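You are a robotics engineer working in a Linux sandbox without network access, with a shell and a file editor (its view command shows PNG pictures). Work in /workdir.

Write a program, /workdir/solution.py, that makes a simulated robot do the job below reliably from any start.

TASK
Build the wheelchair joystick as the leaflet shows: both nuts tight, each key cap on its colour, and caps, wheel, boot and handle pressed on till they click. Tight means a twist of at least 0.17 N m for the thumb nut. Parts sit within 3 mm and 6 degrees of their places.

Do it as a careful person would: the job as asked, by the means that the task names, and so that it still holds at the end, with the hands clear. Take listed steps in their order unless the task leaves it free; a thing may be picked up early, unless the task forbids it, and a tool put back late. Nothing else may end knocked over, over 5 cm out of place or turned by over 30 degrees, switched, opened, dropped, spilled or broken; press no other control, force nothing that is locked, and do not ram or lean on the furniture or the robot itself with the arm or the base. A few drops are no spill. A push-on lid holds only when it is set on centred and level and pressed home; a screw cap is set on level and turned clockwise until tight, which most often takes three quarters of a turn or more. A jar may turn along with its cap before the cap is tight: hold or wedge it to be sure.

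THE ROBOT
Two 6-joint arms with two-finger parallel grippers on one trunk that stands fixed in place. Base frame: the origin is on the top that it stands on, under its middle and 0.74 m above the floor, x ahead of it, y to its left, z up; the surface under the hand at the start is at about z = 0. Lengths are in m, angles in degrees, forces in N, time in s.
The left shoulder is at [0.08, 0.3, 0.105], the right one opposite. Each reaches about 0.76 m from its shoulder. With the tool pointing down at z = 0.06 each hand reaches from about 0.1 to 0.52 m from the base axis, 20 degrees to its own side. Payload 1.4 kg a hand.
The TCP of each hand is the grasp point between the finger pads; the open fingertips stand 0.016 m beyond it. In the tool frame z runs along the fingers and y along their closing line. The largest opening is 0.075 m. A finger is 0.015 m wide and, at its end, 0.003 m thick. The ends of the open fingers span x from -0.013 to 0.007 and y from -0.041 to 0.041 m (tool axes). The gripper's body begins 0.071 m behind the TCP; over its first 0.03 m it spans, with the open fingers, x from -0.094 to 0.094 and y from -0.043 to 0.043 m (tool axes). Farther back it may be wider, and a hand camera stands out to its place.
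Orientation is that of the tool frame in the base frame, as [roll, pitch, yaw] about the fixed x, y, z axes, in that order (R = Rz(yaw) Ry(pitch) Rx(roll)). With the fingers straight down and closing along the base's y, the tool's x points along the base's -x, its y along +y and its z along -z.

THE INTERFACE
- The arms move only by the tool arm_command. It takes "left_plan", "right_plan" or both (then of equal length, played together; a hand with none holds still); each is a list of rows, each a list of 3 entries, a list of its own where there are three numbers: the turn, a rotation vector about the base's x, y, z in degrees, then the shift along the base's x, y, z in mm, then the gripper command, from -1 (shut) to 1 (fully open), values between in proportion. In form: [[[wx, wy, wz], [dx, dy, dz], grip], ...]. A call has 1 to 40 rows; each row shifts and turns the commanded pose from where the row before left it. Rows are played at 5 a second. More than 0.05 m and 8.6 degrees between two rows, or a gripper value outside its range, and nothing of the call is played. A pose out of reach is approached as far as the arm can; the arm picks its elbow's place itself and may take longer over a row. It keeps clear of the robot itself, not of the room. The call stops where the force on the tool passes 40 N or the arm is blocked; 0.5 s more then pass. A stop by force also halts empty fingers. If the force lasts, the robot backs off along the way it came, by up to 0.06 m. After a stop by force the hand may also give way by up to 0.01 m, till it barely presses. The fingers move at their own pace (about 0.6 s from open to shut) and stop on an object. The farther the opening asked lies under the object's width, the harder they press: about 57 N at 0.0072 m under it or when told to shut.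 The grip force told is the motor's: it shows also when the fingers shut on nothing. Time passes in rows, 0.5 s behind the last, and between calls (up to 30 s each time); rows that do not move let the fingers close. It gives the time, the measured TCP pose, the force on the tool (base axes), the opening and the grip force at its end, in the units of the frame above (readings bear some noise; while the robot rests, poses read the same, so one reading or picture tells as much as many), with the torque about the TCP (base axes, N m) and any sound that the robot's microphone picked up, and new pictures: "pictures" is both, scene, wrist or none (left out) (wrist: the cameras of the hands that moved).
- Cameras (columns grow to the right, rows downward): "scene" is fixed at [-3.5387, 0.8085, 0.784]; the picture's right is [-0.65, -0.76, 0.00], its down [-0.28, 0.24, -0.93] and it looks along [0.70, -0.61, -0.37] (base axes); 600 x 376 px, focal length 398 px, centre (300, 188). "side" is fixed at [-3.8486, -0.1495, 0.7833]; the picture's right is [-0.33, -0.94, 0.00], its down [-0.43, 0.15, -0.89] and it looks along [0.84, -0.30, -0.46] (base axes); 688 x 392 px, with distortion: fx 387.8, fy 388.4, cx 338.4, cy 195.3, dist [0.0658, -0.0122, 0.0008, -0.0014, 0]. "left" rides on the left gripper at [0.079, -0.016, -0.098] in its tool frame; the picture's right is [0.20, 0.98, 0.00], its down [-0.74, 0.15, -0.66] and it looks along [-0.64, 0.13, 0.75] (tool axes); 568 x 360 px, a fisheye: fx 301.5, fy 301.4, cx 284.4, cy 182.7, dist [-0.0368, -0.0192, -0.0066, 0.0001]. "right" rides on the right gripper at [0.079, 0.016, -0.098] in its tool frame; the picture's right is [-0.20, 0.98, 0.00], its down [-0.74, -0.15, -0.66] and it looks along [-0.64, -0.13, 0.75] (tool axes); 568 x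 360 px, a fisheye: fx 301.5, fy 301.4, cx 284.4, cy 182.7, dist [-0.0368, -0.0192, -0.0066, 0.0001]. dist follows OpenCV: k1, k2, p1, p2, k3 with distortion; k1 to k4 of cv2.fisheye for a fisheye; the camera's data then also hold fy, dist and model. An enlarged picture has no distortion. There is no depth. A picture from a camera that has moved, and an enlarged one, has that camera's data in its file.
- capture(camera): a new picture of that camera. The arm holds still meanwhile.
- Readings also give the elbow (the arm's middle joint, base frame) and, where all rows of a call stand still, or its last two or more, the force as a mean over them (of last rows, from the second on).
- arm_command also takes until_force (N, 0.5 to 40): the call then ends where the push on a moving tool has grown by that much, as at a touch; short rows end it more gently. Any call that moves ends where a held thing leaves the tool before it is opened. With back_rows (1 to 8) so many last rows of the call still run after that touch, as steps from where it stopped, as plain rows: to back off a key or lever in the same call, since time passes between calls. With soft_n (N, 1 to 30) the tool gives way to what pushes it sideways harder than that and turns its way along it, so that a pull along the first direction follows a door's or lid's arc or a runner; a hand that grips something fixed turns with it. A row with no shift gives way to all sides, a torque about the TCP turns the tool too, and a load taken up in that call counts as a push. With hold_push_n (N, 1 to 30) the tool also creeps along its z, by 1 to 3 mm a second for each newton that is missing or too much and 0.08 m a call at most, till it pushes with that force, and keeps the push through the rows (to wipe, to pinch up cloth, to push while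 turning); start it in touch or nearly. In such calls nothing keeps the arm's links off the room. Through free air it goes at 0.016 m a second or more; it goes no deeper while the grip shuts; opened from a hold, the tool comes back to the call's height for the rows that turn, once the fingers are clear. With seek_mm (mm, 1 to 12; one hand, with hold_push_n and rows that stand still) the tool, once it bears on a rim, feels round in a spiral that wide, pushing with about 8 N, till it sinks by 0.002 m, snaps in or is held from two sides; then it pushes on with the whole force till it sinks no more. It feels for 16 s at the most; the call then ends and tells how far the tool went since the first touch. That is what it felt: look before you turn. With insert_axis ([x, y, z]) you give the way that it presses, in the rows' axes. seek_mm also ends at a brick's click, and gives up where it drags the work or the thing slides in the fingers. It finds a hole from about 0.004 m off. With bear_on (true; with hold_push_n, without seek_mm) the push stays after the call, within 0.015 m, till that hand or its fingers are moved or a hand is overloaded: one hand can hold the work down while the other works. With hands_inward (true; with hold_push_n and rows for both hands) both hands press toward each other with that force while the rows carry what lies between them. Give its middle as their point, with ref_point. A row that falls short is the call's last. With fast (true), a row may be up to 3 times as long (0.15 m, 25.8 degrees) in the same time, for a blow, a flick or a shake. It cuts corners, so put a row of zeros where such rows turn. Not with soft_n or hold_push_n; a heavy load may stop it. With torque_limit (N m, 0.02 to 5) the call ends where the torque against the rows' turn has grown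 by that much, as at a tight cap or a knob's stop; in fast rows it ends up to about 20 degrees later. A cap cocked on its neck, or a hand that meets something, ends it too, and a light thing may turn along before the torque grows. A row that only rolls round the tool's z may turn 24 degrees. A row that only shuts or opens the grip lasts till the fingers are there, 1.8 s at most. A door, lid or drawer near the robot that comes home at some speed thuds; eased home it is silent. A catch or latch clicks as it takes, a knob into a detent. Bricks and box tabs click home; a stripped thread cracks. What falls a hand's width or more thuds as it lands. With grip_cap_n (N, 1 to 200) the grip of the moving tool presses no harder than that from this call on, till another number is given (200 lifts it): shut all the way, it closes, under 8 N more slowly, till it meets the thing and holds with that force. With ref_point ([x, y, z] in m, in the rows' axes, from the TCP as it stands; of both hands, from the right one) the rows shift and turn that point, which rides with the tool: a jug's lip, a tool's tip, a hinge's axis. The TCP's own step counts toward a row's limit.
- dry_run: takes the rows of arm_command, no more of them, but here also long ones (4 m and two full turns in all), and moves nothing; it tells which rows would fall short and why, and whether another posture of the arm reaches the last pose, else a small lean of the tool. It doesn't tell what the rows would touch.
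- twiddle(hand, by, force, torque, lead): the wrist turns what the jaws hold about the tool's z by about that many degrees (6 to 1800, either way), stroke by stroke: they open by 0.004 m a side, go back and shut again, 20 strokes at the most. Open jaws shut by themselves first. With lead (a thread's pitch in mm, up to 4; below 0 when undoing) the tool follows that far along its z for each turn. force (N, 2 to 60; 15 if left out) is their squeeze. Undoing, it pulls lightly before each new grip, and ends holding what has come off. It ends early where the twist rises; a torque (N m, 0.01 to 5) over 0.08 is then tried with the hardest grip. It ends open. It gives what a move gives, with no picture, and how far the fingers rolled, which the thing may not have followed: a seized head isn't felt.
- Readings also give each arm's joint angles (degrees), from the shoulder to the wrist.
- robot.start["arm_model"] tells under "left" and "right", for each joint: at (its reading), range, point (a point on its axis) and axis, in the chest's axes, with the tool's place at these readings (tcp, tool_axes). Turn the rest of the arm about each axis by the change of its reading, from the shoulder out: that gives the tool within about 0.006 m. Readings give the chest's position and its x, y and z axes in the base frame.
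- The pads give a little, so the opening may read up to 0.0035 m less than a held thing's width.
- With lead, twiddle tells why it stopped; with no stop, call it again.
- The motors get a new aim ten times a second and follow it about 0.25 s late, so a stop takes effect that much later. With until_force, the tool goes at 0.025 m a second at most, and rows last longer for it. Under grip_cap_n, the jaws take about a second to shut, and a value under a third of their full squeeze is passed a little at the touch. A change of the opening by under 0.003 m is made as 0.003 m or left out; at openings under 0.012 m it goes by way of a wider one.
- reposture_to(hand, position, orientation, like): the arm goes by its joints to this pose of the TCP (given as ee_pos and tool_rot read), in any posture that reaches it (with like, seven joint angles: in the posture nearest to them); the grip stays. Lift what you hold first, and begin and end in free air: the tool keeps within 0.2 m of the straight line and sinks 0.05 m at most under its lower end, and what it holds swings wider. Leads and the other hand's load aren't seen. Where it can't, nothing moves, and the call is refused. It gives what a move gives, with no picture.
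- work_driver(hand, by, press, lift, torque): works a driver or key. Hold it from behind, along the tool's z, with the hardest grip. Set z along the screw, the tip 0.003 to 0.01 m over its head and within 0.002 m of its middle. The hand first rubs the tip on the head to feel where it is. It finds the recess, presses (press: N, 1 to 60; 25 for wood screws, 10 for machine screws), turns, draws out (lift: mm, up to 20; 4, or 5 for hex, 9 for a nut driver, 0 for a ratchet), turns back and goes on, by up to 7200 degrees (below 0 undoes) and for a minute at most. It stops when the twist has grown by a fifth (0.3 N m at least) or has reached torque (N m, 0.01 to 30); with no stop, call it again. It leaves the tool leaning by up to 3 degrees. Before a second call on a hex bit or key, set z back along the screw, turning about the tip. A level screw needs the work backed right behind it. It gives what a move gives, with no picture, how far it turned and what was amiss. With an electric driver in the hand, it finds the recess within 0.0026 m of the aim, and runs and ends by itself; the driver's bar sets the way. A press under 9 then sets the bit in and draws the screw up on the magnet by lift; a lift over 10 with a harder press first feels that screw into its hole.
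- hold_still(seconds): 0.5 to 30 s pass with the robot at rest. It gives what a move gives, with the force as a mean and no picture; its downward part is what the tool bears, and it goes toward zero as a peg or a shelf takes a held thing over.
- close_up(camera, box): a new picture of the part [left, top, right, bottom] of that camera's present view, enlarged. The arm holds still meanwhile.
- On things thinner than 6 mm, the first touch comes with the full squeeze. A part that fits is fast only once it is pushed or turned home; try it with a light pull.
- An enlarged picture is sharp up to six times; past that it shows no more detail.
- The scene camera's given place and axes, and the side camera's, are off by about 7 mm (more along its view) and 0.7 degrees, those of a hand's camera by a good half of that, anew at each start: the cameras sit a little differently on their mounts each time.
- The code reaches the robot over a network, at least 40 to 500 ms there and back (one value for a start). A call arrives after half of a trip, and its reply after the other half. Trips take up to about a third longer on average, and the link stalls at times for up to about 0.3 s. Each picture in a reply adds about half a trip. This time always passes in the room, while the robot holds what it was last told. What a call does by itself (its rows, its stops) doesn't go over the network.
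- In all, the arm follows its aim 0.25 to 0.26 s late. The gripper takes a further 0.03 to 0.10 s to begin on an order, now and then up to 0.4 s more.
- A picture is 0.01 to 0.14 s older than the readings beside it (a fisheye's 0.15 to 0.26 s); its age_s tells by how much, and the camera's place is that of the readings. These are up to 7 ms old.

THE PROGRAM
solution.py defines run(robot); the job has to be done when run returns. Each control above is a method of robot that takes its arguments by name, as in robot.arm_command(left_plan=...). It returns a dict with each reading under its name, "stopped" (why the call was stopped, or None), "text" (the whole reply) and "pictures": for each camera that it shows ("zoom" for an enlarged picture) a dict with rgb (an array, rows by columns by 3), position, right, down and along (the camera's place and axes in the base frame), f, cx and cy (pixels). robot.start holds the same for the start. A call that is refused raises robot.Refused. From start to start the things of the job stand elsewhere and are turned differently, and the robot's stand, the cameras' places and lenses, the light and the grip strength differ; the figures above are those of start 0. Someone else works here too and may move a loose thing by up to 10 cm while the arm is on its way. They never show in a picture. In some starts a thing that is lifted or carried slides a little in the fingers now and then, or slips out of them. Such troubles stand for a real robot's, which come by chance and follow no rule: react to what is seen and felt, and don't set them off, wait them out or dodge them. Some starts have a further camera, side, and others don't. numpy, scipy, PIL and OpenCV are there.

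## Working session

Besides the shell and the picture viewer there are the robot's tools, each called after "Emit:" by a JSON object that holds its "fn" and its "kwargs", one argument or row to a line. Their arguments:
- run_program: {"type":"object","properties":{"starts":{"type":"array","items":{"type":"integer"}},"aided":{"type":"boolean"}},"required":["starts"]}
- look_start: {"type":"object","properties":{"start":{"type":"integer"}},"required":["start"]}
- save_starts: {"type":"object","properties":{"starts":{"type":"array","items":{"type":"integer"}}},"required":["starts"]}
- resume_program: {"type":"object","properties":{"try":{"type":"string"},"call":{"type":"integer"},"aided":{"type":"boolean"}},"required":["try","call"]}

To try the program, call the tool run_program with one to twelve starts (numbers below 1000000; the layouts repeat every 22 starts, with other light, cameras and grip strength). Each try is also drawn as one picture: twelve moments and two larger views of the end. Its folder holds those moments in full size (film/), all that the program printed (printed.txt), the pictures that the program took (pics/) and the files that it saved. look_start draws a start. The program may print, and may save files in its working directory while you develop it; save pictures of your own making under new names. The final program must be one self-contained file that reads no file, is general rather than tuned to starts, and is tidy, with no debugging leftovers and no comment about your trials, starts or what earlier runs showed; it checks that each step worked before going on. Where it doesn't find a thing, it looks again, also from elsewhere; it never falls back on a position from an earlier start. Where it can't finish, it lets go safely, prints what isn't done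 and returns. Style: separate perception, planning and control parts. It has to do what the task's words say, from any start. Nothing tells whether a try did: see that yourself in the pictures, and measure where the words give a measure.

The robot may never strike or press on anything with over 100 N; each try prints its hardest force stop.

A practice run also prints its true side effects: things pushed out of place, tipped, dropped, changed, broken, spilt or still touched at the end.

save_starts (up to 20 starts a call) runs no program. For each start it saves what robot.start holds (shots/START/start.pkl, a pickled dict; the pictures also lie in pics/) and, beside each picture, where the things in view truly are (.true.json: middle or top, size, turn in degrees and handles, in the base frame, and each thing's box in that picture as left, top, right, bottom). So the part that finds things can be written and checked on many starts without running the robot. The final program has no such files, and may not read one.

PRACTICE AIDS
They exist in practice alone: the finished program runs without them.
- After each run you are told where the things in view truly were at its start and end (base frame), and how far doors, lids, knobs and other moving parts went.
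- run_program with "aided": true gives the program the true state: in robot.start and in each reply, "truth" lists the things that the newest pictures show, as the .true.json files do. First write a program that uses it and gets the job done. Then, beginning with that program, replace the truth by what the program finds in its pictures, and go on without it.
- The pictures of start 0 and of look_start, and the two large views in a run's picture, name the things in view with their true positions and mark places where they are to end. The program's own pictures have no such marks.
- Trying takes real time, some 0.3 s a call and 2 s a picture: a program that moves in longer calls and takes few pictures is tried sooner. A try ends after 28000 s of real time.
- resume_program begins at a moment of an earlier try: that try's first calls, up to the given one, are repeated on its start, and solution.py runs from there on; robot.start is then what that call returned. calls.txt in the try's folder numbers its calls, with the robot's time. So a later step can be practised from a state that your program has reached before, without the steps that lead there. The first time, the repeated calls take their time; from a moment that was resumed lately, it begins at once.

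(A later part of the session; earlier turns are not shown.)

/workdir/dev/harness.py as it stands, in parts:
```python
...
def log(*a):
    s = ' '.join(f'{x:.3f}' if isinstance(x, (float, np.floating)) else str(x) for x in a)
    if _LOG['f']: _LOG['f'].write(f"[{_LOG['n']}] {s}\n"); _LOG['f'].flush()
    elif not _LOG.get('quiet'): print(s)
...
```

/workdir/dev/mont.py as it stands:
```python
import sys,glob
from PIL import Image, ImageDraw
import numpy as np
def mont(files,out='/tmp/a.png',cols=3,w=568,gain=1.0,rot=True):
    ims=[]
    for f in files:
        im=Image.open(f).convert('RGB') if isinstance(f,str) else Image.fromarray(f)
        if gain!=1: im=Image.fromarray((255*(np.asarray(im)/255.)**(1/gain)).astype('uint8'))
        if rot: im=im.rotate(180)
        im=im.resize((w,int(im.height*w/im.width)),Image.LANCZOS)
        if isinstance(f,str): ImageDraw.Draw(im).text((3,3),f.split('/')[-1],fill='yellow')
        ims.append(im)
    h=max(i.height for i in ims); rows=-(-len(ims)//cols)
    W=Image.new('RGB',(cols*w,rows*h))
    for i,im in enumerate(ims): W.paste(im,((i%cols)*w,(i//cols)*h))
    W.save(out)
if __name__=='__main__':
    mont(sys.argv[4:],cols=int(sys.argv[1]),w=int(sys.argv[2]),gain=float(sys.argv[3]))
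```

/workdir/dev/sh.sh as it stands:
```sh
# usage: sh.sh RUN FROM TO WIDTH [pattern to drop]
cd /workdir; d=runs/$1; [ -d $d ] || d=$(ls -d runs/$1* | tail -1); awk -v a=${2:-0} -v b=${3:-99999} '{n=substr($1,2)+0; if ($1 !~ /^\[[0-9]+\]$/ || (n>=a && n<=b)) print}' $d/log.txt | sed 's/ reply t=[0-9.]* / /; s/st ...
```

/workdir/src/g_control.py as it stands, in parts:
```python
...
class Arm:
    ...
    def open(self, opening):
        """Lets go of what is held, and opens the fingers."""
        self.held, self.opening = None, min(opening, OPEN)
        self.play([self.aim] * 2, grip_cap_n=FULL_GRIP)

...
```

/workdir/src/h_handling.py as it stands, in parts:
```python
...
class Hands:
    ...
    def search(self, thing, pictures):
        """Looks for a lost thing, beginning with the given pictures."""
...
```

View /tmp/a.png

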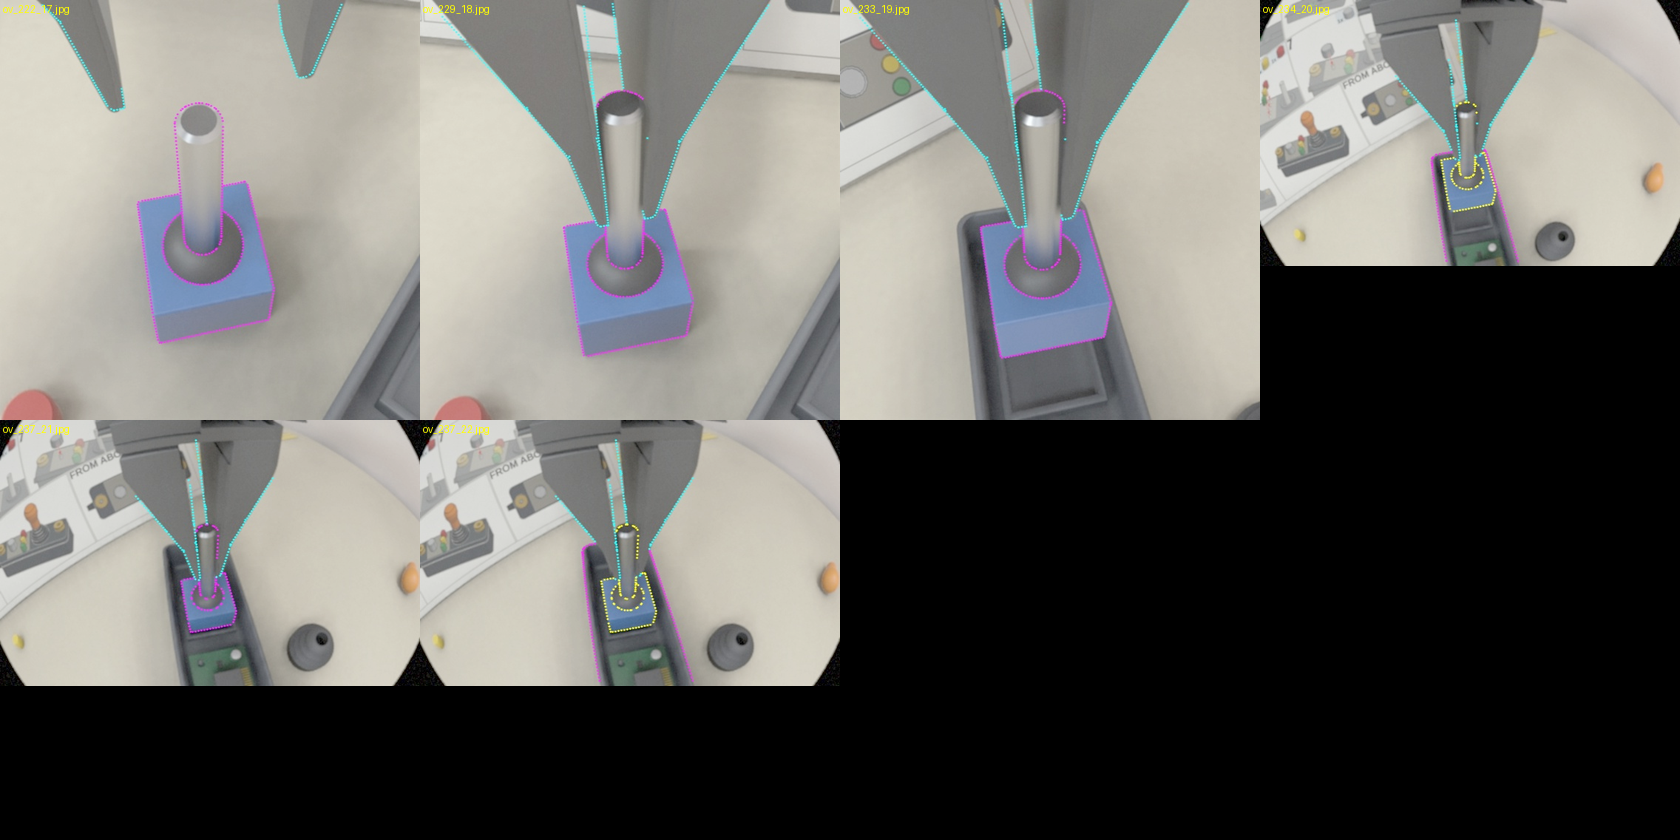

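```bash
cd /workdir && cat > dev/st_sink.py <<'E'
import re,sys,glob,collections
res=collections.defaultdict(list)
for d in sorted(glob.glob('/workdir/runs/'+sys.argv[1]+'_*'),key=lambda d:int(d.split('start')[1])):
    step=None; probes=[]; first=None
    def flush(tag):
        global probes
        if probes: res[step].append(d.split('start')[1]+':'+'/'.join(f'{p:.1f}' for p in probes[:7])+('..%d'%len(probes) if len(probes)>7 else '')+tag)
        probes=[]
    for l in open(d+'/log.txt'):
        if m:=re.search(r'STEP (.*)',l): flush(''); step=m[1].split()[-1]; last=None
        elif 'SETBACK' in l: flush('X')
        elif m:=re.search(r'sunk to (\S+) of (\S+)',l):
            t=float(m[2])
            if not probes or t>=last-1e-6: probes.append(0)
            last=t; probes[-1]=float(m[1])
        elif m:=re.search(r'felt \d+ (\S+)',l): probes[-1]=float(m[1])
    flush('')
for k,v in res.items(): print(k,'  '.join(v))
E
python3 dev/st_sink.py 034; cat src/c_pictures.py | sed -n 95,214p
```

```text
board 0:-0.2  1:0.5  2:1.4  5:-0.2  8:8.0/8.3/8.5/8.1/0.4  9:0.7  10:0.8  11:0.9  12:0.8  14:1.4  18:0.1
unit 0:0.4  1:8.9/9.3/1.6  2:2.1/2.3/2.6/2.7/2.8/2.7/2.3..13X  2:1.2  5:1.0  8:2.8/2.8/2.9/10.3/2.6/10.3/2.8..13X  8:2.2/2.3/2.1/2.2/2.3/2.1/2.0..13X  8:3.0/3.0/2.6/10.8/2.7/2.7/3.1..13X  8:2.4/2.5/2.8/2.7/2.2/2.2/2.9..13X  8:2.7/2.7/2.8/3.0/2.6/10.5/2.5..13X  8:3.0/2.9/3.1/2.3/2.4/2.6/2.5..13X  9:0.9  10:1.5  11:1.0  12:2.4/2.1/2.9/10.5/2.2/9.8/2.2..13X  12:2.1/2.4/2.2/9.9/2.0/2.0/2.4..9  14:1.6  18:1.6
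cover 0:-0.3  1:21.8/1.3  2:1.6  5:0.8  9:0.8  10:0.3  11:0.7  12:1.4  14:1.3  18:20.6/0.3
nut 0:5.2  0:5.7X  1:5.6  1:12.5/12.5/12.6/12.5/12.3/12.4/12.2..13X  1:8.3/3.8  2:5.7  2:6.0  5:5.7  5:5.8  9:5.5  9:12.0/7.1  10:4.9  10:5.5  11:5.0  11:5.2  12:6.7  12:5.6  14:12.0/12.0/7.4/8.5/12.1/11.7/12.0..13X  14:6.6  14:5.8  18:4.9  18:5.6
cap 0:0.9  0:1.7  0:1.3  1:1.5  1:1.7  1:0.8  2:0.9  2:1.3  2:7.7/7.1/7.4/7.1/7.4/7.3/7.0..13X  2:4.1/4.5/4.5/5.0/4.4/5.1/4.1..13X  2:3.8/4.1/4.0/4.0/4.2/4.0/3.9..13X  2:4.1/3.8/4.1/4.0/3.6/3.6/4.2..13X  5:0.9  5:1.6  5:1.1  9:1.3  9:-0.3  9:0.6  10:1.6  10:0.9  10:1.4  11:1.0  11:2.2  11:1.1  12:0.8  12:1.5  12:0.9  14:1.2  14:1.6  14:1.4  18:1.4  18:-0.1  18:1.5
wheel 0:0.5  1:0.6  5:1.0  9:0.7  10:0.5  11:0.9  12:0.8  14:1.0  18:1.5
boot 0:1.6  1:5.7  5:1.3  9:1.4  10:2.3  11:7.2/5.6  12:3.0  14:2.7  18:5.8
handle 0:1.0  1:15.6/0.9  5:0.8  9:15.4/0.9  10:0.6  11:1.4  12:1.6  14:16.4/16.1/16.4/16.4/1.9  18:0.9
            reach = piece.hit(local_eye, local_rays)
            nearer = reach < depth
            depth[nearer], colour[nearer], identity[nearer] = reach[nearer], piece.colour, id(piece)
    return depth, colour, identity


def visible_outline(picture, pieces, frame, others, spacing=4.0):
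    """Outline points that can be seen: place, direction, outward picture normal and expected colour step."""
    eye = picture.camera[:3, 3]
    rows = []
    for piece in (piece for piece in pieces if piece.traced):
        starts, ends = (apply(frame, corners) for corners in piece.outline(apply(inverse(frame), eye)))
        lengths = np.linalg.norm(picture.pixels(ends) - picture.pixels(starts), axis=1)
        bounds = np.cumsum(np.minimum(lengths, 2000))
        marks = np.arange(spacing / 2, bounds[-1] if len(bounds) else 0, spacing)
        if len(marks):
            edge = np.searchsorted(bounds, marks)
            share = (bounds[edge] - marks) / np.minimum(lengths, 2000)[edge]
            rows.append((starts[edge] + share[:, None] * (ends - starts)[edge], unit(ends - starts)[edge],
                         np.tile(apply(frame, piece.centre), (len(marks), 1)),
                         np.tile(piece.colour, (len(marks), 1))))
    if not rows:
        return (np.zeros((0, 3)),) * 4
    points, directions, centres, own = (np.concatenate(column) for column in zip(*rows))
    keep = picture.inside(picture.pixels(points), 4)
    points, directions, centres, own = points[keep], directions[keep], centres[keep], own[keep]
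    outward = unit(np.cross(directions, points - eye))
    outward *= np.sign(np.sum(outward * (points - centres), axis=1))[:, None]
    reach = np.linalg.norm(points - eye, axis=1)
    margin = np.maximum(1.5 * reach / picture.focal[0], 0.5 * MM)[:, None]
    scene = [(pieces, frame)] + list(others)
    depth_in, colour_in, _ = first_hits(scene, eye, unit(points - outward * margin - eye))
    depth_out, colour_out, _ = first_hits(scene, eye, unit(points + outward * margin - eye))
    step = (colour_out - own) @ OPPONENT.T
    seen = (np.abs(colour_in - own).sum(1) < 0.2) & (np.linalg.norm(step, axis=1) > 0.17)
    seen &= (depth_in > reach - 8 * MM) & (depth_out > reach - 2.5 * margin[:, 0])
    return points[seen], directions[seen], outward[seen], step[seen]


def find_edges(picture, points, directions, outward, steps, search):
    """Looks across the outline for the expected colour step. Gives the edge's rays and which were found."""
    pixels = picture.pixels(points)
    along = unit(picture.pixels(points + directions * 1e-4) - pixels)
    normal = along[:, ::-1] * (1, -1)
    normal *= np.sign(np.sum(normal * (picture.pixels(points + outward * 1e-4) - pixels), axis=1))[:, None]
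    span = max(search * picture.scale_at(points.mean(0)), 2.5)
    pitch = max(0.5, span / 30)
    offsets = np.arange(-span - 3, span + 3 + pitch, pitch)
    lines = pixels[:, None] + normal[:, None] * offsets[:, None]
    colours = sum(picture.sample(lines + along[:, None] * side) for side in (-1.3, 0, 1.3)) / 3
    profile = np.einsum("nkc,nc->nk", colours, steps / np.sum(steps ** 2, axis=1, keepdims=True))
    blur = max(0.9, 0.13 * MM * picture.scale_at(points.mean(0)), pitch) / pitch
    slope = gaussian_filter1d(profile, blur, axis=1, order=1, mode="nearest") * blur * 2.5
    peaks = (slope[:, 1:-1] >= slope[:, :-2]) & (slope[:, 1:-1] > slope[:, 2:]) & (np.abs(offsets[1:-1]) <= span)
    merit = np.where(peaks, np.minimum(slope[:, 1:-1], 0.6) * (1 - 0.5 * (offsets[1:-1] / span) ** 2), 0)
    best, rows = merit.argmax(1) + 1, np.arange(len(points))
    before, top, after = slope[rows, best - 1], slope[rows, best], slope[rows, best + 1]
    offset = offsets[best] + pitch * np.clip((after - before) / np.maximum(4 * top - 2 * before - 2 * after, 1e-9),
                                             -0.5, 0.5)
    return picture.rays(pixels + normal * offset[:, None]), merit.max(1) > 0.11


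class Fit:
    """A fitted pose, and how much of its visible outline lies on edges.

    support is that share for the whole outline, and weakest for those stretches that face the worst supported way.
    """

    def __init__(self, frame, length=0.0, support=0.0, weakest=0.0):
        self.pose, self.length, self.support, self.weakest = frame, length, support, weakest

    @property
    def merit(self):
        """The length of outline that lies on edges, less that which does not."""
        return self.length * (2 - 1 / max(self.support, 0.01))

    def good(self, support=0.5, length=15 * MM):
        return self.support >= support and self.length >= length and self.weakest >= support / 2


def fit_outline(pictures, pieces, prior, spread, others=(), searches=(4 * MM, 2 * MM, 1 * MM, 0.6 * MM), axes=None):
    """Moves a model from its prior pose till its outline lies on the pictures' edges.

    spread holds the prior's deviations: three turns in degrees and three shifts in millimetres, along axes.
    """
    basis = np.kron(np.eye(2), np.eye(3) if axes is None else axes[:3, :3])
    stiffness = basis @ np.diag((np.array(spread, float) * np.repeat([DEG, MM], 3)) ** -2) @ basis.T
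    frame, fit = prior, Fit(prior)
    ways = np.array([(np.cos(angle), np.sin(angle), 0) for angle in np.arange(0, np.pi, np.pi / 12)])
    for search in searches:
        rows, expected, facing = [], 0.0, np.full(len(ways), 1e-9)
        for picture in pictures:
            points, directions, outward, steps = visible_outline(picture, pieces, frame, others)
            if len(points) >= 4:
                rays, found = find_edges(picture, points, directions, outward, steps, search)
                eye = picture.camera[:3, 3]
                pixel = np.linalg.norm(points - eye, axis=1) / picture.focal[0]
                expected += pixel.sum()
                facing += pixel @ (outward @ ways.T) ** 2
                rows.append(np.c_[apply(inverse(frame), points), unit(np.cross(directions, rays)),
                                  np.tile(eye, (len(points), 1)), pixel][found])
        if sum(map(len, rows)) < 4:
            return Fit(frame)
        local, normals, eyes, pixel = np.split(np.concatenate(rows), [3, 6, 9], axis=1)
        pixel = pixel[:, 0]
        noise = 0.08 * MM + 0.3 * pixel
        for width in (1.0, 0.6, 0.35, 0.25, 0.2):
            points = apply(frame, local)
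            errors = np.sum((points - eyes) * normals, axis=1)
            slopes = np.c_[np.cross(points - frame[:3, 3], normals), normals]
            share = 1 / (1 + (errors / np.maximum(search * width, 1.3 * noise)) ** 2) ** 2
            weights = share * np.minimum(4 * pixel / (4 * MM), 0.5) / noise ** 2
            information = slopes.T @ (slopes * weights[:, None])
            pull = slopes.T @ (weights * errors) + stiffness @ step_between(prior, frame)
            frame = nudge(frame, -np.linalg.solve(information + stiffness, pull))
        met = pixel * (np.abs(errors) < 0.25 * MM + 0.7 * pixel)
        fit = Fit(frame, 4 * met.sum(), met.sum() / expected, np.min(met @ (normals @ ways.T) ** 2 / facing))
    return fit
```

```bash
cd /workdir && cat > dev/st_hand.py <<'E'
import re,sys,glob,collections,numpy as np
np.set_printoptions(precision=2,suppress=True,linewidth=200)
res=collections.defaultdict(list); big=[]
for d in sorted(glob.glob('/workdir/runs/'+sys.argv[1]+'_*'),key=lambda d:int(d.split('start')[1])):
    k=0; lean=0
    for l in open(d+'/log.txt'):
        if m:=re.search(r'TAKE .* (right|left) (\d+) (-?\d+)',l): k=0; lean=int(m[3])
        elif m:=re.search(r'\[(\d+)\]\s+in hand (.*) firm \[(.*?)\] (\S+) slid \[(.*?)\] (\S+)',l):
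            name='cap' if 'cap' in m[2] else m[2]
            f=np.array(m[3].split()+[m[4]],float); s=np.array(m[5].split()+[m[6]],float)
            if lean==0: res[name,min(k,2)].append(f)
            if k and (abs(f[5])>2 or abs(f[1])>2.5 or f[6]<0.6 or s[6]>f[6]+0.15): big.append(f"{d.split('start')[1]} [{m[1]}] {m[2]} lean {lean} k{k} {f} {s if s[6]>f[6]+0.1 else ''}")
            k+=1
for k in sorted(res): a=np.array(res[k]); print(k,len(a),np.median(a,0),1.48*np.median(abs(a-np.median(a,0)),0))
print('\n'.join(big))
E
python3 dev/st_hand.py 034
```

```text
('cap', 0) 34 [ 0.    0.    0.   -0.36  0.11  0.    0.71] [0.01 0.01 0.   1.18 0.21 0.   0.13]
('cap', 1) 34 [ 0.    0.    0.    0.    0.01 -0.26  0.86] [0.   0.   0.   0.   0.11 0.2  0.15]
('cap', 2) 37 [0.   0.   0.   0.   0.01 0.1  0.76] [0.   0.   0.   0.   0.12 0.33 0.15]
('case', 0) 9 [-0.06  0.11  0.08  0.15  0.03  0.04  0.88] [0.07 0.27 0.15 0.28 0.21 0.06 0.09]
('case', 1) 9 [-0.01  0.06  0.01 -0.02  0.02  0.1   0.9 ] [0.03 0.19 0.03 0.27 0.1  0.3  0.04]
('circuit board', 0) 16 [ 0.01 -0.16 -0.07 -0.24  0.27 -0.09  0.91] [0.01 0.17 0.19 0.75 0.16 0.04 0.04]
('circuit board', 1) 16 [ 0.   -0.08 -0.11  0.03  0.04 -0.17  0.91] [0.04 0.07 0.13 0.01 0.06 0.07 0.05]
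('circuit board', 2) 11 [-0.02  0.12  0.1   0.   -0.09 -0.21  0.89] [0.03 0.06 0.16 0.   0.09 0.09 0.01]
('cover', 0) 15 [ 0.04 -0.09  0.01 -0.48  0.17 -0.22  0.97] [0.12 0.18 0.16 0.86 0.34 0.1  0.03]
('cover', 1) 15 [-0.03  0.13 -0.01  0.12  0.02 -0.19  0.98] [0.09 0.25 0.07 0.15 0.06 0.68 0.03]
('cover', 2) 10 [-0.06 -0.01  0.   -0.01  0.01  0.01  1.  ] [0.04 0.01 0.01 0.02 0.04 0.02 0.  ]
('handle', 0) 9 [ 0.    0.23 -0.01 -0.43  0.21 -0.03  0.77] [0.04 0.1  0.01 0.7  0.21 0.01 0.06]
('handle', 1) 9 [ 0.    0.13 -0.01  0.46  0.1  -0.56  0.9 ] [0.01 0.25 0.01 0.3  0.07 0.38 0.1 ]
('handle', 2) 9 [-0.03  0.11 -0.01  0.03 -0.09  0.53  0.98] [0.03 0.21 0.01 0.09 0.09 0.15 0.02]
('joystick', 0) 2 [ 0.01  0.3  -0.08  0.21  0.25 -0.06  0.9 ] [0.03 0.07 0.04 0.15 0.56 0.01 0.01]
('joystick', 1) 2 [-0.07  0.06 -0.01  0.08  0.   -0.04  0.93] [0.13 0.08 0.02 0.1  0.04 0.05 0.03]
('lying handle', 0) 11 [-0.02 -0.06 -0.1  -0.89 -0.17 -0.03  0.64] [0.01 0.09 0.22 0.89 0.34 0.03 0.18]
('lying handle', 1) 11 [ 0.03 -0.17  0.05  0.69  0.26 -1.06  0.81] [0.01 0.58 0.15 0.38 0.19 0.99 0.09]
('lying handle', 2) 1 [ 0.   -3.35  0.03  1.44 -0.02  2.38  0.08] [0. 0. 0. 0. 0. 0. 0.]
('rubber boot', 0) 11 [-0.01  0.01  0.   -1.17 -0.21 -0.01  0.28] [0.01 0.01 0.   1.23 0.13 0.   0.04]
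('rubber boot', 1) 11 [-0.02  0.    0.    0.   -0.31 -1.88  0.27] [0.01 0.01 0.   0.01 0.27 1.44 0.08]
('rubber boot', 2) 9 [ 0.01  0.01  0.    0.    0.03 -1.58  0.72] [0.01 0.01 0.01 0.   0.15 1.29 0.16]
('speed wheel', 0) 9 [ 0.    0.    0.   -0.42  0.02  0.    0.81] [0.   0.01 0.   0.93 0.25 0.01 0.13]
('speed wheel', 1) 9 [ 0.01  0.    0.    0.    0.13 -0.12  0.77] [0.01 0.01 0.   0.   0.09 0.19 0.12]
('speed wheel', 2) 9 [ 0.   -0.01  0.    0.   -0.13  0.13  0.93] [0.   0.01 0.   0.   0.07 0.1  0.07]
('stick unit', 0) 21 [ 0.   -0.13  0.07 -0.33  0.13 -0.03  0.85] [0.07 0.13 0.04 0.56 0.47 0.03 0.04]
('stick unit', 1) 21 [ 0.   -0.19 -0.02  0.36  0.1  -0.83  0.85] [0.04 0.24 0.09 0.19 0.18 0.31 0.04]
('stick unit', 2) 26 [-0.01  0.02 -0.02  0.28 -0.1  -0.28  0.83] [0.01 0.73 0.1  0.36 0.1  1.31 0.07]
('thumb nut', 0) 24 [ 0.01 -0.03  0.   -0.55  0.17 -0.01  0.79] [0.01 0.04 0.   1.06 0.2  0.02 0.18]
('thumb nut', 1) 24 [ 0.01 -0.04  0.    0.    0.03 -0.02  0.72] [0.01 0.07 0.   0.   0.07 0.06 0.09]
('thumb nut', 2) 24 [-0.01  0.04  0.    0.   -0.07  0.28  0.95] [0.01 0.03 0.   0.   0.05 0.11 0.03]
0 [811] rubber boot lean 0 k1 [-0.02 -0.01  0.    0.   -0.21  0.08  0.27] 
0 [851] lying handle lean 0 k1 [ 0.01 -0.21  0.15 -1.64  0.05 -0.98  0.53] 
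1 [223] stick unit lean 0 k1 [ 0.09 -0.4   0.12  0.84  0.38 -2.03  0.85] 
1 [478] thumb nut lean 0 k1 [-0.01  0.08 -0.    0.    0.01  0.79  0.56] 
1 [601] thumb nut lean 0 k3 [ 0.02  0.06  0.   -0.01  0.29 -0.48  0.5 ] 
1 [619] thumb nut lean 0 k1 [ 0.   -0.01 -0.   -0.   -0.06 -0.17  0.42] 
1 [887] rubber boot lean 0 k1 [-0.02  0.03  0.01  0.01 -0.35 -2.85  0.21] 
1 [892] rubber boot lean 0 k2 [ 0.01  0.01  0.01 -0.   -0.07 -0.29  0.32] 
1 [926] lying handle lean 0 k1 [ 0.05 -0.94  0.05  0.76  0.4  -2.27  0.8 ] 
2 [244] stick unit lean 0 k1 [ 0.07 -0.18 -0.18  1.03  0.12 -2.38  0.82] 
2 [953] red cap lean 0 k1 [ 0.01  0.01 -0.    0.04  0.27 -5.17  0.51] 
2 [1370] red cap lean 0 k3 [-0.   -0.    0.    0.   -0.22  0.03  0.54] 
2 [1489] red cap lean 0 k3 [-0.   -0.    0.    0.01 -0.13 -0.45  0.58] 
5 [472] lying handle lean 0 k1 [ 0.05 -0.81  0.09  0.69  0.42 -2.15  0.79] 
5 [497] rubber boot lean 0 k1 [-0.01 -0.02 -0.   -0.01 -0.11 -0.68  0.21] 
5 [881] rubber boot lean 0 k1 [ 0.01  0.   -0.    0.01  0.11 -1.88  0.12] 
5 [889] rubber boot lean 0 k2 [ 0.01  0.03  0.01 -0.01  0.01 -1.58  0.2 ] 
5 [933] handle lean -27 k1 [ 0.1   3.26 -0.3   1.7   0.09 -3.37  0.88] 
8 [599] stick unit lean 0 k1 [-0.02 -0.46 -0.11  0.94  0.27 -2.19  0.88] 
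8 [761] stick unit lean 0 k3 [ 0.04  0.88 -0.24 -1.74 -0.12  2.02  0.91] 
9 [420] thumb nut lean 0 k1 [-0.01  0.1   0.   -0.01  0.03  0.34  0.59] 
9 [666] speed wheel lean 0 k1 [ 0.02  0.01  0.01  0.    0.25 -0.95  0.6 ] 
9 [695] rubber boot lean 0 k1 [-0.02 -0.01  0.    0.01 -0.37 -1.52  0.28] 
9 [700] rubber boot lean 0 k2 [ 0.01  0.   -0.01 -0.01  0.29 -1.84  0.41] 
9 [746] handle lean -33 k1 [ 0.03  8.99 -0.2  -3.66  0.7   0.34  0.32] 
9 [833] lying handle lean 0 k1 [ 0.04 -3.73  0.12  0.8   0.3   6.68  0.15] [-0.04  9.59 -0.06  1.14 -0.31 16.6   0.46]
9 [857] lying handle lean 0 k2 [-0.   -3.35  0.03  1.44 -0.02  2.38  0.08] 
10 [634] red cap lean 0 k1 [-0.   -0.    0.    0.01 -0.14 -3.07  0.92] 
10 [696] rubber boot lean 0 k1 [-0.02 -0.02  0.   -0.   -0.49  0.62  0.34] 
11 [258] cover lean 0 k1 [-0.05 -0.99 -0.07  0.03  0.06  4.62  0.94] 
11 [622] yellow cap lean 0 k2 [ 0.01  0.01  0.    0.    0.27 -0.95  0.57] 
11 [712] rubber boot lean 0 k1 [-0.02 -0.    0.01  0.02 -0.49 -2.7   0.34] 
11 [718] rubber boot lean 0 k2 [ 0.03  0.07 -0.   -0.01  0.27 -2.45  0.72] 
12 [1047] rubber boot lean 0 k1 [ 0.03  0.03 -0.01 -0.    0.51 -4.15  0.27] 
12 [1068] rubber boot lean 0 k1 [-0.01 -0.    0.01  0.01 -0.31 -2.28  0.32] 
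12 [1073] rubber boot lean 0 k2 [ 0.    0.01 -0.01  0.    0.07 -2.18  0.8 ] 
12 [1100] handle lean -27 k1 [ 0.03  1.47 -0.07  1.06  0.12 -2.23  0.86] 
14 [781] green cap lean 0 k2 [-0.   -0.    0.    0.   -0.03 -0.36  0.58] 
14 [812] yellow cap lean 0 k2 [-0.   -0.   -0.    0.   -0.11  0.54  0.55] 
14 [902] rubber boot lean 0 k1 [-0.05  0.01 -0.   -0.01 -0.49  0.5   0.17] 
14 [939] lying handle lean 0 k1 [ 0.04  3.23 -0.46  1.55  0.17 -1.76  0.93] 
14 [959] handle lean -27 k1 [ 0.08  2.51 -0.14  1.22  0.02 -2.18  0.92] 
18 [682] yellow cap lean 0 k2 [-0.    0.   -0.    0.   -0.1  -0.51  0.38] 
18 [774] rubber boot lean 0 k1 [-0.01 -0.01 -0.   -0.   -0.31 -2.54  0.28] 
18 [779] rubber boot lean 0 k2 [ 0.    0.   -0.01 -0.    0.03 -2.35  0.41] 
```

```bash
cd /workdir && sh dev/sh.sh 034_start2 889 900 230 "candidate"; sh dev/sh.sh 034_start2 917 965 230 "candidate|miss";  sh dev/sh.sh 034_start2 1090 1125 230 "candidate|right z"; sh dev/sh.sh 034_start10 620 650 200 "candidate|right z|miss"
```

```text
[889] look cover [0.06 -0.01 -0.1 -0.48 -0.18 0.07] 0.977 0.969 497.671 z 34.036
[889] seated yellow cap [0.03 -0.01 -0.07 -0.17 0.33 -0. ] 0.918 0.846
[889] REL [('stick unit', [29.8, 0.2, 47.0], 90.0, 0), ('circuit board', [-31.2, -0.1, 18.0], 1.0, 0), ('joystick cover', [0.8, 0.6, 43.0], 0.0, 0), ('thumb nut', [-76.7, -0.4, 50.0], 151.0, 0), ('thumb nut', [77.3, -0.4, 50.0], -
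[889] STATE state_889.pkl
[889] STEP red cap
[890] TAKE red cap [532.16 -371.02 -0.04] right 270 0 36.000
[892] right z=38.4 lag=[0.25 0.4 0.61 0.36 -1.88 -5.74] F=[4.3 -1.1 0.6] Tz=[0.01 0. 0.01] w=36 gf=0.1 
[893] look red cap [0.03 -0.01 10.69 5.32 -2.35 0.18] 0.920 0.833 48.874 z 0.148
[894] right z=37.8 lag=[-0.77 -4.55 -0.23 18.67 -6.12 -2.02] F=[-3.9 1.1 -1.6] Tz=[-0.07 -0.42 -0.02] w=36 gf=0.0 
[895] TRUTH key cap [556. -360. 7.] yaw -163.000 tilt 7 moved [-1. 0. 1.]
[895] right z=31.9 lag=[-1.49 -8.15 0.04 32.4 -8.3 4.13] F=[0.6 -0.8 0.8] Tz=[-0.09 -0.52 -0.05] w=36 gf=0.0 
[896] TRUTH key cap [549. -362. 7.] yaw 102.000 tilt 90 moved [-7. -2. 0.]
[896] right z=18.2 lag=[-1.36 -7.24 0.14 28.48 -8.27 1.76] F=[3.5 -1.1 0.7] Tz=[-0.13 -0.35 0.04] w=37 gf=0.8 
[896] miss [4.32 -0.26 1.94] 4.331
[897] TRUTH key cap [562. -362. 7.] yaw 97.000 tilt 90 moved [13. 0. 0.]
[897] right z=21.3 lag=[-1.71 -11.45 0.85 43.88 -10.17 4.51] F=[-12.2 2.7 -4.8] Tz=[-0.16 -0.93 0.07] w=36 gf=0.0 
[897] miss [-16.26 2.43 -1.21] 16.439
[898] TRUTH key cap [532. -352. 7.] yaw -72.000 tilt 88 moved [-30. 10. 0.]
[898] right z=15.7 lag=[0.49 -0.58 0.5 4.65 -1.65 -4.08] F=[9.2 -1.5 2.9] Tz=[0. 0. 0.02] w=36 gf=0.1 
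[898] miss [41.11 -10.14 4.27] 42.341
[898] SETBACK a straight move is out of reach
[899] TRUTH key cap [522. -351. 7.] yaw -82.000 tilt 90 moved [-10. 1. 0.]
[899] right z=70.5 lag=[-0.66 -5.22 0.27 23.25 -4.3 -7.49] F=[-1.2 1. -2.4] Tz=[-0.08 -0.52 0. ] w=36 gf=0.0 

[917] review lying handle [-0.06 0.14 0.11 1.72 -0.34 -2.57] 0.835 0.808
[917] review rubber boot [0.07 0.04 -7.17 -0.39 -0.17 -0.58] 0.876 0.811
[917] review speed wheel [-0.02 -0.04 5.75 -0.84 -0.8 -0.97] 0.888 0.849
[917] review red cap [0. 0. 0. 0. 0. 0.] 0.000 0.000
[917] FOUND red cap [498.84 -361.44 -0.07] -2.848
[917] STEP red cap
[918] TAKE red cap [498.84 -361.44 -0.07] right 330 0 36.000
[920] right z=32.0 lag=[-0.2 2.3 0.35 -7.36 0.31 -12.76] F=[-0.6 -0.2 -2.2] Tz=[0. 0.02 0.02] w=36 gf=0.0 
[921] look red cap [-0. 0. -0.97 5.84 -1.88 0.08] 0.341 0.152 17.870 z 0.010
[921] SETBACK the red cap is not where it was
[922] right z=93.0 lag=[-1.41 -6.02 0.12 28.84 -4.57 -8.54] F=[-0.8 0.4 -2.7] Tz=[-0.1 -0.58 -0.03] w=36 gf=0.1 
[924] right z=133.5 lag=[0.04 0.51 0.3 -1.16 -0.54 -1.72] F=[1.7 1.2 0.6] Tz=[0.01 0.01 0.01] w=75 gf=0.0 
[927] right z=217.4 lag=[-0.48 0.34 -0.02 -2.1 -1.35 -2.61] F=[0.8 0.3 0.1] Tz=[0.01 -0.02 -0.01] w=75 gf=0.0 
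[930] right z=137.7 lag=[-0.13 0.46 0.2 -3.15 0.27 -2.43] F=[0.4 -0.3 1.1] Tz=[-0.01 -0.02 -0.01] w=75 gf=0.0 
[933] right z=132.7 lag=[-0.68 -0.5 -0.09 -2.29 -0.25 -2.01] F=[0.9 -0.1 1.4] Tz=[-0.02 0.02 -0.03] w=75 gf=0.1 
[936] right z=217.7 lag=[-0.16 0.69 -0.18 -2.52 0. -2.64] F=[0.9 -0.3 0.7] Tz=[0.02 0.01 0.04] w=75 gf=0.0 
[939] right z=137.7 lag=[-0.97 0.06 0.23 -3.62 -0.2 -2.22] F=[0.5 -0.4 0.2] Tz=[0.02 -0.01 0. ] w=75 gf=0.0 
[940] review lying handle [-0.04 0.1 -0.04 1.41 -0.34 -2.84] 0.809 0.801
[940] review rubber boot [0.1 0.05 -1.49 -0.45 -0.09 -0.78] 0.870 0.798
[940] review speed wheel [-0.02 -0. 5.84 -1.2 -0.54 -0.73] 0.841 0.804
[940] FOUND red cap [498.59 -361.43 -0.07] -1.680
[940] STEP red cap
[941] TAKE red cap [498.59 -361.43 -0.07] right 15 0 36.000
[943] right z=37.1 lag=[-0.77 0.93 0.3 -5.34 -0.75 -7.1 ] F=[0.9 1.2 -0.2] Tz=[-0.03 0.02 0.05] w=36 gf=0.0 
[944] look red cap [0. 0.01 2.61 5.58 1.5 0.08] 0.530 0.417 27.685 z 0.009
[945] right z=37.6 lag=[-0.94 -0.51 -0.04 0.68 -1.64 -4.97] F=[-0.8 -0.4 -1. ] Tz=[-0.02 -0.07 -0.01] w=36 gf=0.0 
[946] right z=28.7 lag=[-0.64 0.42 -0.15 -3.62 -1.04 -3.66] F=[2.4 -1.1 1. ] Tz=[-0.01 -0.01 0.01] w=36 gf=0.2 
[947] right z=20.1 lag=[-0.49 0.46 -0.13 -3.72 -1.25 -3.56] F=[2. -0.5 1.1] Tz=[-0.03 0.03 -0.01] w=36 gf=0.1 
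[948] TRUTH key cap [523. -350. 7.] yaw -70.000 tilt 89 moved [1. 1. 0.]
[948] right z=18.9 lag=[-0.61 0.53 0.06 -4.12 -0.75 -4.76] F=[4. -0.1 0.6] Tz=[0. 0.01 -0.01] w=13 gf=54.4 
[949] in hand red cap firm [0. 0.01 0. -3.16 0.07 -0.02] 0.439 slid [0. 0.01 0. -3.16 0.07 -0.02] 0.439
[950] TRUTH key cap [543. -350. 38.] yaw -71.000 tilt 94 moved [20. 0. 31.]
[950] right z=50.4 lag=[-0.94 -4.64 0.11 15.45 -1.64 0.69] F=[-4.2 0.3 -2.3] Tz=[0.01 -0.39 0.02] w=13 gf=53.8 
[952] TRUTH key cap [272. -499. 72.] yaw -38.000 tilt 89 moved [-271. -149. 34.]
[952] right z=82.5 lag=[-0.83 -0.28 0.17 -2.97 0.08 -0.24] F=[0.1 0.3 0.3] Tz=[0. 0. 0.] w=13 gf=53.8 
[953] in hand red cap firm [0.01 0.01 -0. 0.04 0.27 -5.17] 0.508 slid [0.01 0.01 -0. 0.04 0.27 -5.17] 0.508
[954] look cover [-0.06 0.03 -0.08 -0.19 0.01 -0.19] 0.973 0.962 481.302 z 33.843
[955] TRUTH key cap [274. -500. 64.] yaw -38.000 tilt 89 moved [2. -1. -8.]
[955] right z=74.9 lag=[-0.74 -0.05 0.48 -3.87 -0.69 -2.08] F=[-1.2 0.2 0.5] Tz=[0. 0.02 -0.01] w=13 gf=54.0 
[956] TRUTH key cap [275. -500. 59.] yaw -39.000 tilt 89 moved [1. 0. -5.]
[956] right z=69.0 lag=[-0.83 -0.05 0.21 -3.52 -0.91 -1.69] F=[2.3 -0.7 -0.2] Tz=[0.01 0. 0.02] w=13 gf=54.1 
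[957] in hand red cap firm [-0. 0. -0. -0. -0.04 -0.17] 0.801 slid [-0. 0.01 -0. -0. -0.02 -0.03] 0.820
[957] look cover [0.01 -0.03 0.15 0.65 0.63 0.06] 0.986 0.976 432.916 z 33.899
[958] TRUTH key cap [274. -499. 57.] yaw -39.000 tilt 89 moved [-1. 1. -2.]
[958] right z=66.8 lag=[-0.93 -0.06 0.18 -3.68 -0.24 -2.55] F=[0.2 -0.3 0. ] Tz=[-0.03 -0.02 0. ] w=13 gf=54.1 
[959] right z=66.9 lag=[-0.93 -0.08 0.15 -3.75 0.39 -3.33] F=[0.5 -0.8 -0.1] Tz=[0.03 -0.02 -0.03] w=13 gf=54.4 
[960] TRUTH key cap [275. -499. 57.] yaw -39.000 tilt 89 moved [1. 0. 0.]
[960] right z=67.4 lag=[-0.93 -0.09 0.13 -3.72 1.12 -3.61] F=[-1.5 -0.2 -1.2] Tz=[-0.01 0.01 0. ] w=13 gf=54.1 
[961] right z=67.4 lag=[-0.93 -0.11 0.11 -3.9 1.55 -3.89] F=[0.2 0.5 0.5] Tz=[-0.01 0. 0. ] w=13 gf=54.3 
[962] TRUTH key cap [275. -499. 58.] yaw -39.000 tilt 89 moved [0. 0. 1.]
[962] right z=67.8 lag=[-0.93 -0.12 0.09 -4.07 1.78 -3.77] F=[-0.5 0.6 -0.3] Tz=[-0.04 0. 0. ] w=13 gf=53.6 
[963] TRUTH key cap [276. -500. 56.] yaw -38.000 tilt 89 moved [1. -1. -2.]
[963] right z=66.4 lag=[-1.2 -0.44 0.09 -2.97 0.18 3.58] F=[1. 0.5 4.8] Tz=[0.12 0.05 0.02] w=13 gf=54.1 
[963] sunk to 7.634 of 0.500
[964] right z=65.4 lag=[-3.22 -1.18 -0.01 0.02 -6.54 11.46] F=[0.2 -0.1 8.2] Tz=[0.1 0.06 0.01] w=13 gf=53.9 
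[965] right z=66.4 lag=[-1.22 -0.16 0.09 -2.77 0.48 3.58] F=[-1.4 0.3 2.7] Tz=[0.09 -0.02 0.03] w=13 gf=53.9 
[965] felt 4 7.718

[1090] look red cap [-0.01 0.03 -0.73 0.85 -0.37 0.08] 0.562 0.433 29.616 z 0.076
[1090] STEP red cap
[1091] TAKE red cap [316.09 -459.06 0.08] right 90 0 36.000
[1094] look red cap [0. -0.01 -1.22 -0.26 -0.62 -0.05] 0.581 0.429 30.687 z 0.027
[1097] miss [0.39 0.09 -0.38] 0.405
[1099] in hand red cap firm [-0. 0.01 -0. -0.51 -0.1 -0.01] 0.604 slid [-0. 0.01 -0. -0.51 -0.1 -0.01] 0.604
[1100] TRUTH key cap [341. -452. 31.] yaw -121.000 tilt 90 moved [0. 0. 24.]
[1102] TRUTH key cap [272. -500. 68.] yaw -38.000 tilt 90 moved [-69. -48. 37.]
[1103] in hand red cap firm [0. 0. -0. 0. 0.11 -0.11] 0.638 slid [0. 0.01 -0. -0. 0.08 -0.08] 0.662
[1104] look cover [0.06 0.03 -0.14 -0.57 -0.88 -0.05] 0.962 0.949 458.749 z 33.851
[1105] TRUTH key cap [273. -500. 66.] yaw -38.000 tilt 90 moved [1. 0. -2.]
[1105] miss [0.67 -1.17 2.49] 1.383
[1106] TRUTH key cap [274. -501. 61.] yaw -39.000 tilt 90 moved [1. -1. -5.]
[1106] miss [-0.17 0.24 -0.75] 0.331
[1107] in hand red cap firm [0. 0. -0. -0. 0.01 0.32] 0.910 slid [0. 0. -0. -0. 0.01 0.32] 0.910
[1107] look cover [-0.04 -0.04 -0. 0.04 -0.02 0.19] 0.976 0.968 448.281 z 34.036
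[1108] miss [-0.26 0.33 -1. ] 0.430
[1109] TRUTH key cap [273. -501. 56.] yaw -39.000 tilt 90 moved [-1. 0. -5.]
[1109] sunk to 4.440 of 0.500
[1110] TRUTH key cap [272. -500. 56.] yaw -39.000 tilt 90 moved [-1. 1. 0.]
[1111] felt 4 4.069
[1112] TRUTH key cap [272. -500. 58.] yaw -39.000 tilt 90 moved [0. 0. 2.]
[1113] TRUTH key cap [272. -500. 59.] yaw -39.000 tilt 90 moved [0. 0. 1.]
[1113] miss [0.49 0.05 0.83] 0.499
[1114] TRUTH key cap [273. -501. 60.] yaw -39.000 tilt 90 moved [1. -1. 1.]
[1114] miss [-0.3 0.13 -0.14] 0.329
[1115] TRUTH key cap [274. -502. 56.] yaw -39.000 tilt 90 moved [1. -1. -4.]
[1115] sunk to 4.894 of 0.500
[1117] felt 4 4.545
[1118] TRUTH key cap [274. -501. 58.] yaw -39.000 tilt 90 moved [0. 1. 2.]
[1119] TRUTH key cap [275. -501. 60.] yaw -39.000 tilt 90 moved [1. 0. 2.]
[1119] miss [-0.44 -0.17 -0.1 ] 0.486
[1120] miss [-0.44 -0.17 -0.1 ] 0.486
[1121] TRUTH key cap [274. -501. 60.] yaw -39.000 tilt 90 moved [-1. 0. 0.]
[1121] miss [0.35 -0.15 0.37] 0.393
[1122] TRUTH key cap [274. -501. 56.] yaw -39.000 tilt 90 moved [0. 0. -4.]
[1122] sunk to 4.647 of 0.500
[1123] TRUTH key cap [274. -502. 56.] yaw -39.000 tilt 90 moved [0. -1. 0.]
[1124] felt 4 4.536
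[1125] TRUTH key cap [273. -501. 58.] yaw -39.000 tilt 90 moved [-1. 1. 2.]

[620] look cover [-0.02 0.01 0.23 0.05 0.9 -0.02] 0.996 0.990 489.460 z 34.245
[620] seated yellow cap [-0.01 -0.05 0.06 0.24 -0.05 -0. ] 0.934 0.886
[620] REL [('stick unit', [30.1, 0.3, 47.0], 90.0, 0), ('joystick cover', [0.9, 0.4, 43.0], 0.0, 0), ('thumb nut', [77.6, 0.1, 50.0], -7.0, 0), ('thumb nut', [-76.3, -0.6, 50.0], -157.0, 0), ('key cap
[620] STATE state_620.pkl
[620] STEP red cap
[621] TAKE red cap [541.41 -364.99 -0.01] right 255 0 36.000
[624] look red cap [0.02 -0.01 0.77 1.11 -1.67 0.08] 0.994 0.988 52.348 z 0.074
[629] in hand red cap firm [-0.01 0.01 0. -1.66 -0.32 -0.01] 0.526 slid [-0.01 0.01 0. -1.66 -0.32 -0.01] 0.526
[630] TRUTH key cap [530. -384. 33.] yaw -25.000 tilt 0 moved [1. -1. 27.]
[632] TRUTH key cap [327. -391. 103.] yaw 131.000 tilt 0 moved [-203. -7. 70.]
[633] TRUTH key cap [312. -393. 73.] yaw 155.000 tilt 0 moved [-15. -2. -30.]
[634] in hand red cap firm [-0. -0. 0. 0.01 -0.14 -3.07] 0.924 slid [-0. -0. 0. 0.01 -0.14 -3.07] 0.924
[635] look cover [0.03 -0.03 -0.15 -0.28 -0.33 0.01] 0.982 0.971 494.411 z 34.256
[636] TRUTH key cap [312. -393. 68.] yaw 155.000 tilt 0 moved [0. 0. -5.]
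[637] TRUTH key cap [311. -392. 60.] yaw 154.000 tilt 0 moved [-1. 1. -8.]
[638] in hand red cap firm [-0. -0. 0. -0. -0.11 0.31] 1.000 slid [-0. -0. 0. -0. -0.11 0.31] 1.000
[638] look cover [-0.09 0.03 -0.02 0.21 0.03 -0.17] 0.974 0.965 450.728 z 34.082
[639] TRUTH key cap [312. -391. 59.] yaw 155.000 tilt 0 moved [1. 1. -1.]
[641] TRUTH key cap [313. -391. 58.] yaw 154.000 tilt 0 moved [1. 0. -1.]
[642] TRUTH key cap [306. -409. 50.] yaw -100.000 tilt 0 moved [1. 0. 0.]
[642] TRUTH key cap [314. -392. 55.] yaw 154.000 tilt 0 moved [1. -1. -3.]
[642] sunk to 5.275 of 0.500
[643] TRUTH key cap [312. -392. 51.] yaw 154.000 tilt 0 moved [-2. 0. -4.]
[644] TRUTH key cap [312. -392. 52.] yaw 154.000 tilt 0 moved [0. 0. 1.]
[644] felt 4 1.426
[646] TRUTH key cap [312. -392. 50.] yaw 154.000 tilt 0 moved [0. 0. -2.]
[650] look cover [0.02 -0.01 0.02 0.02 0.26 0.19] 1.000 1.000 463.593 z 34.268
[650] seated red cap [0.04 -0.03 0.01 -0.08 -0.33 -0.02] 0.933 0.886
[650] REL [('stick unit', [30.1, 0.3, 47.0], 90.0, 0), ('joystick cover', [0.9, 0.4, 43.0], 0.0, 0), ('thumb nut', [77.6, 0.1, 50.0], -7.0, 0), ('thumb nut', [-76.3, -0.6, 50.0], -157.0, 0), ('key cap
[650] STATE state_650.pkl
[650] STEP speed wheel
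```

```bash
cd /workdir/runs/034_start2; python3 ../../dev/mont.py 5 340 1.5 $(ls ov_89[0-9]_* ov_92[0-9]_* ov_94[1-9]_* ov_95[0-9]_* ov_109[1-9]_* ov_110[0-9]_*| sort -t_ -k3 -n | head -20)
```

```text
(no output)
```

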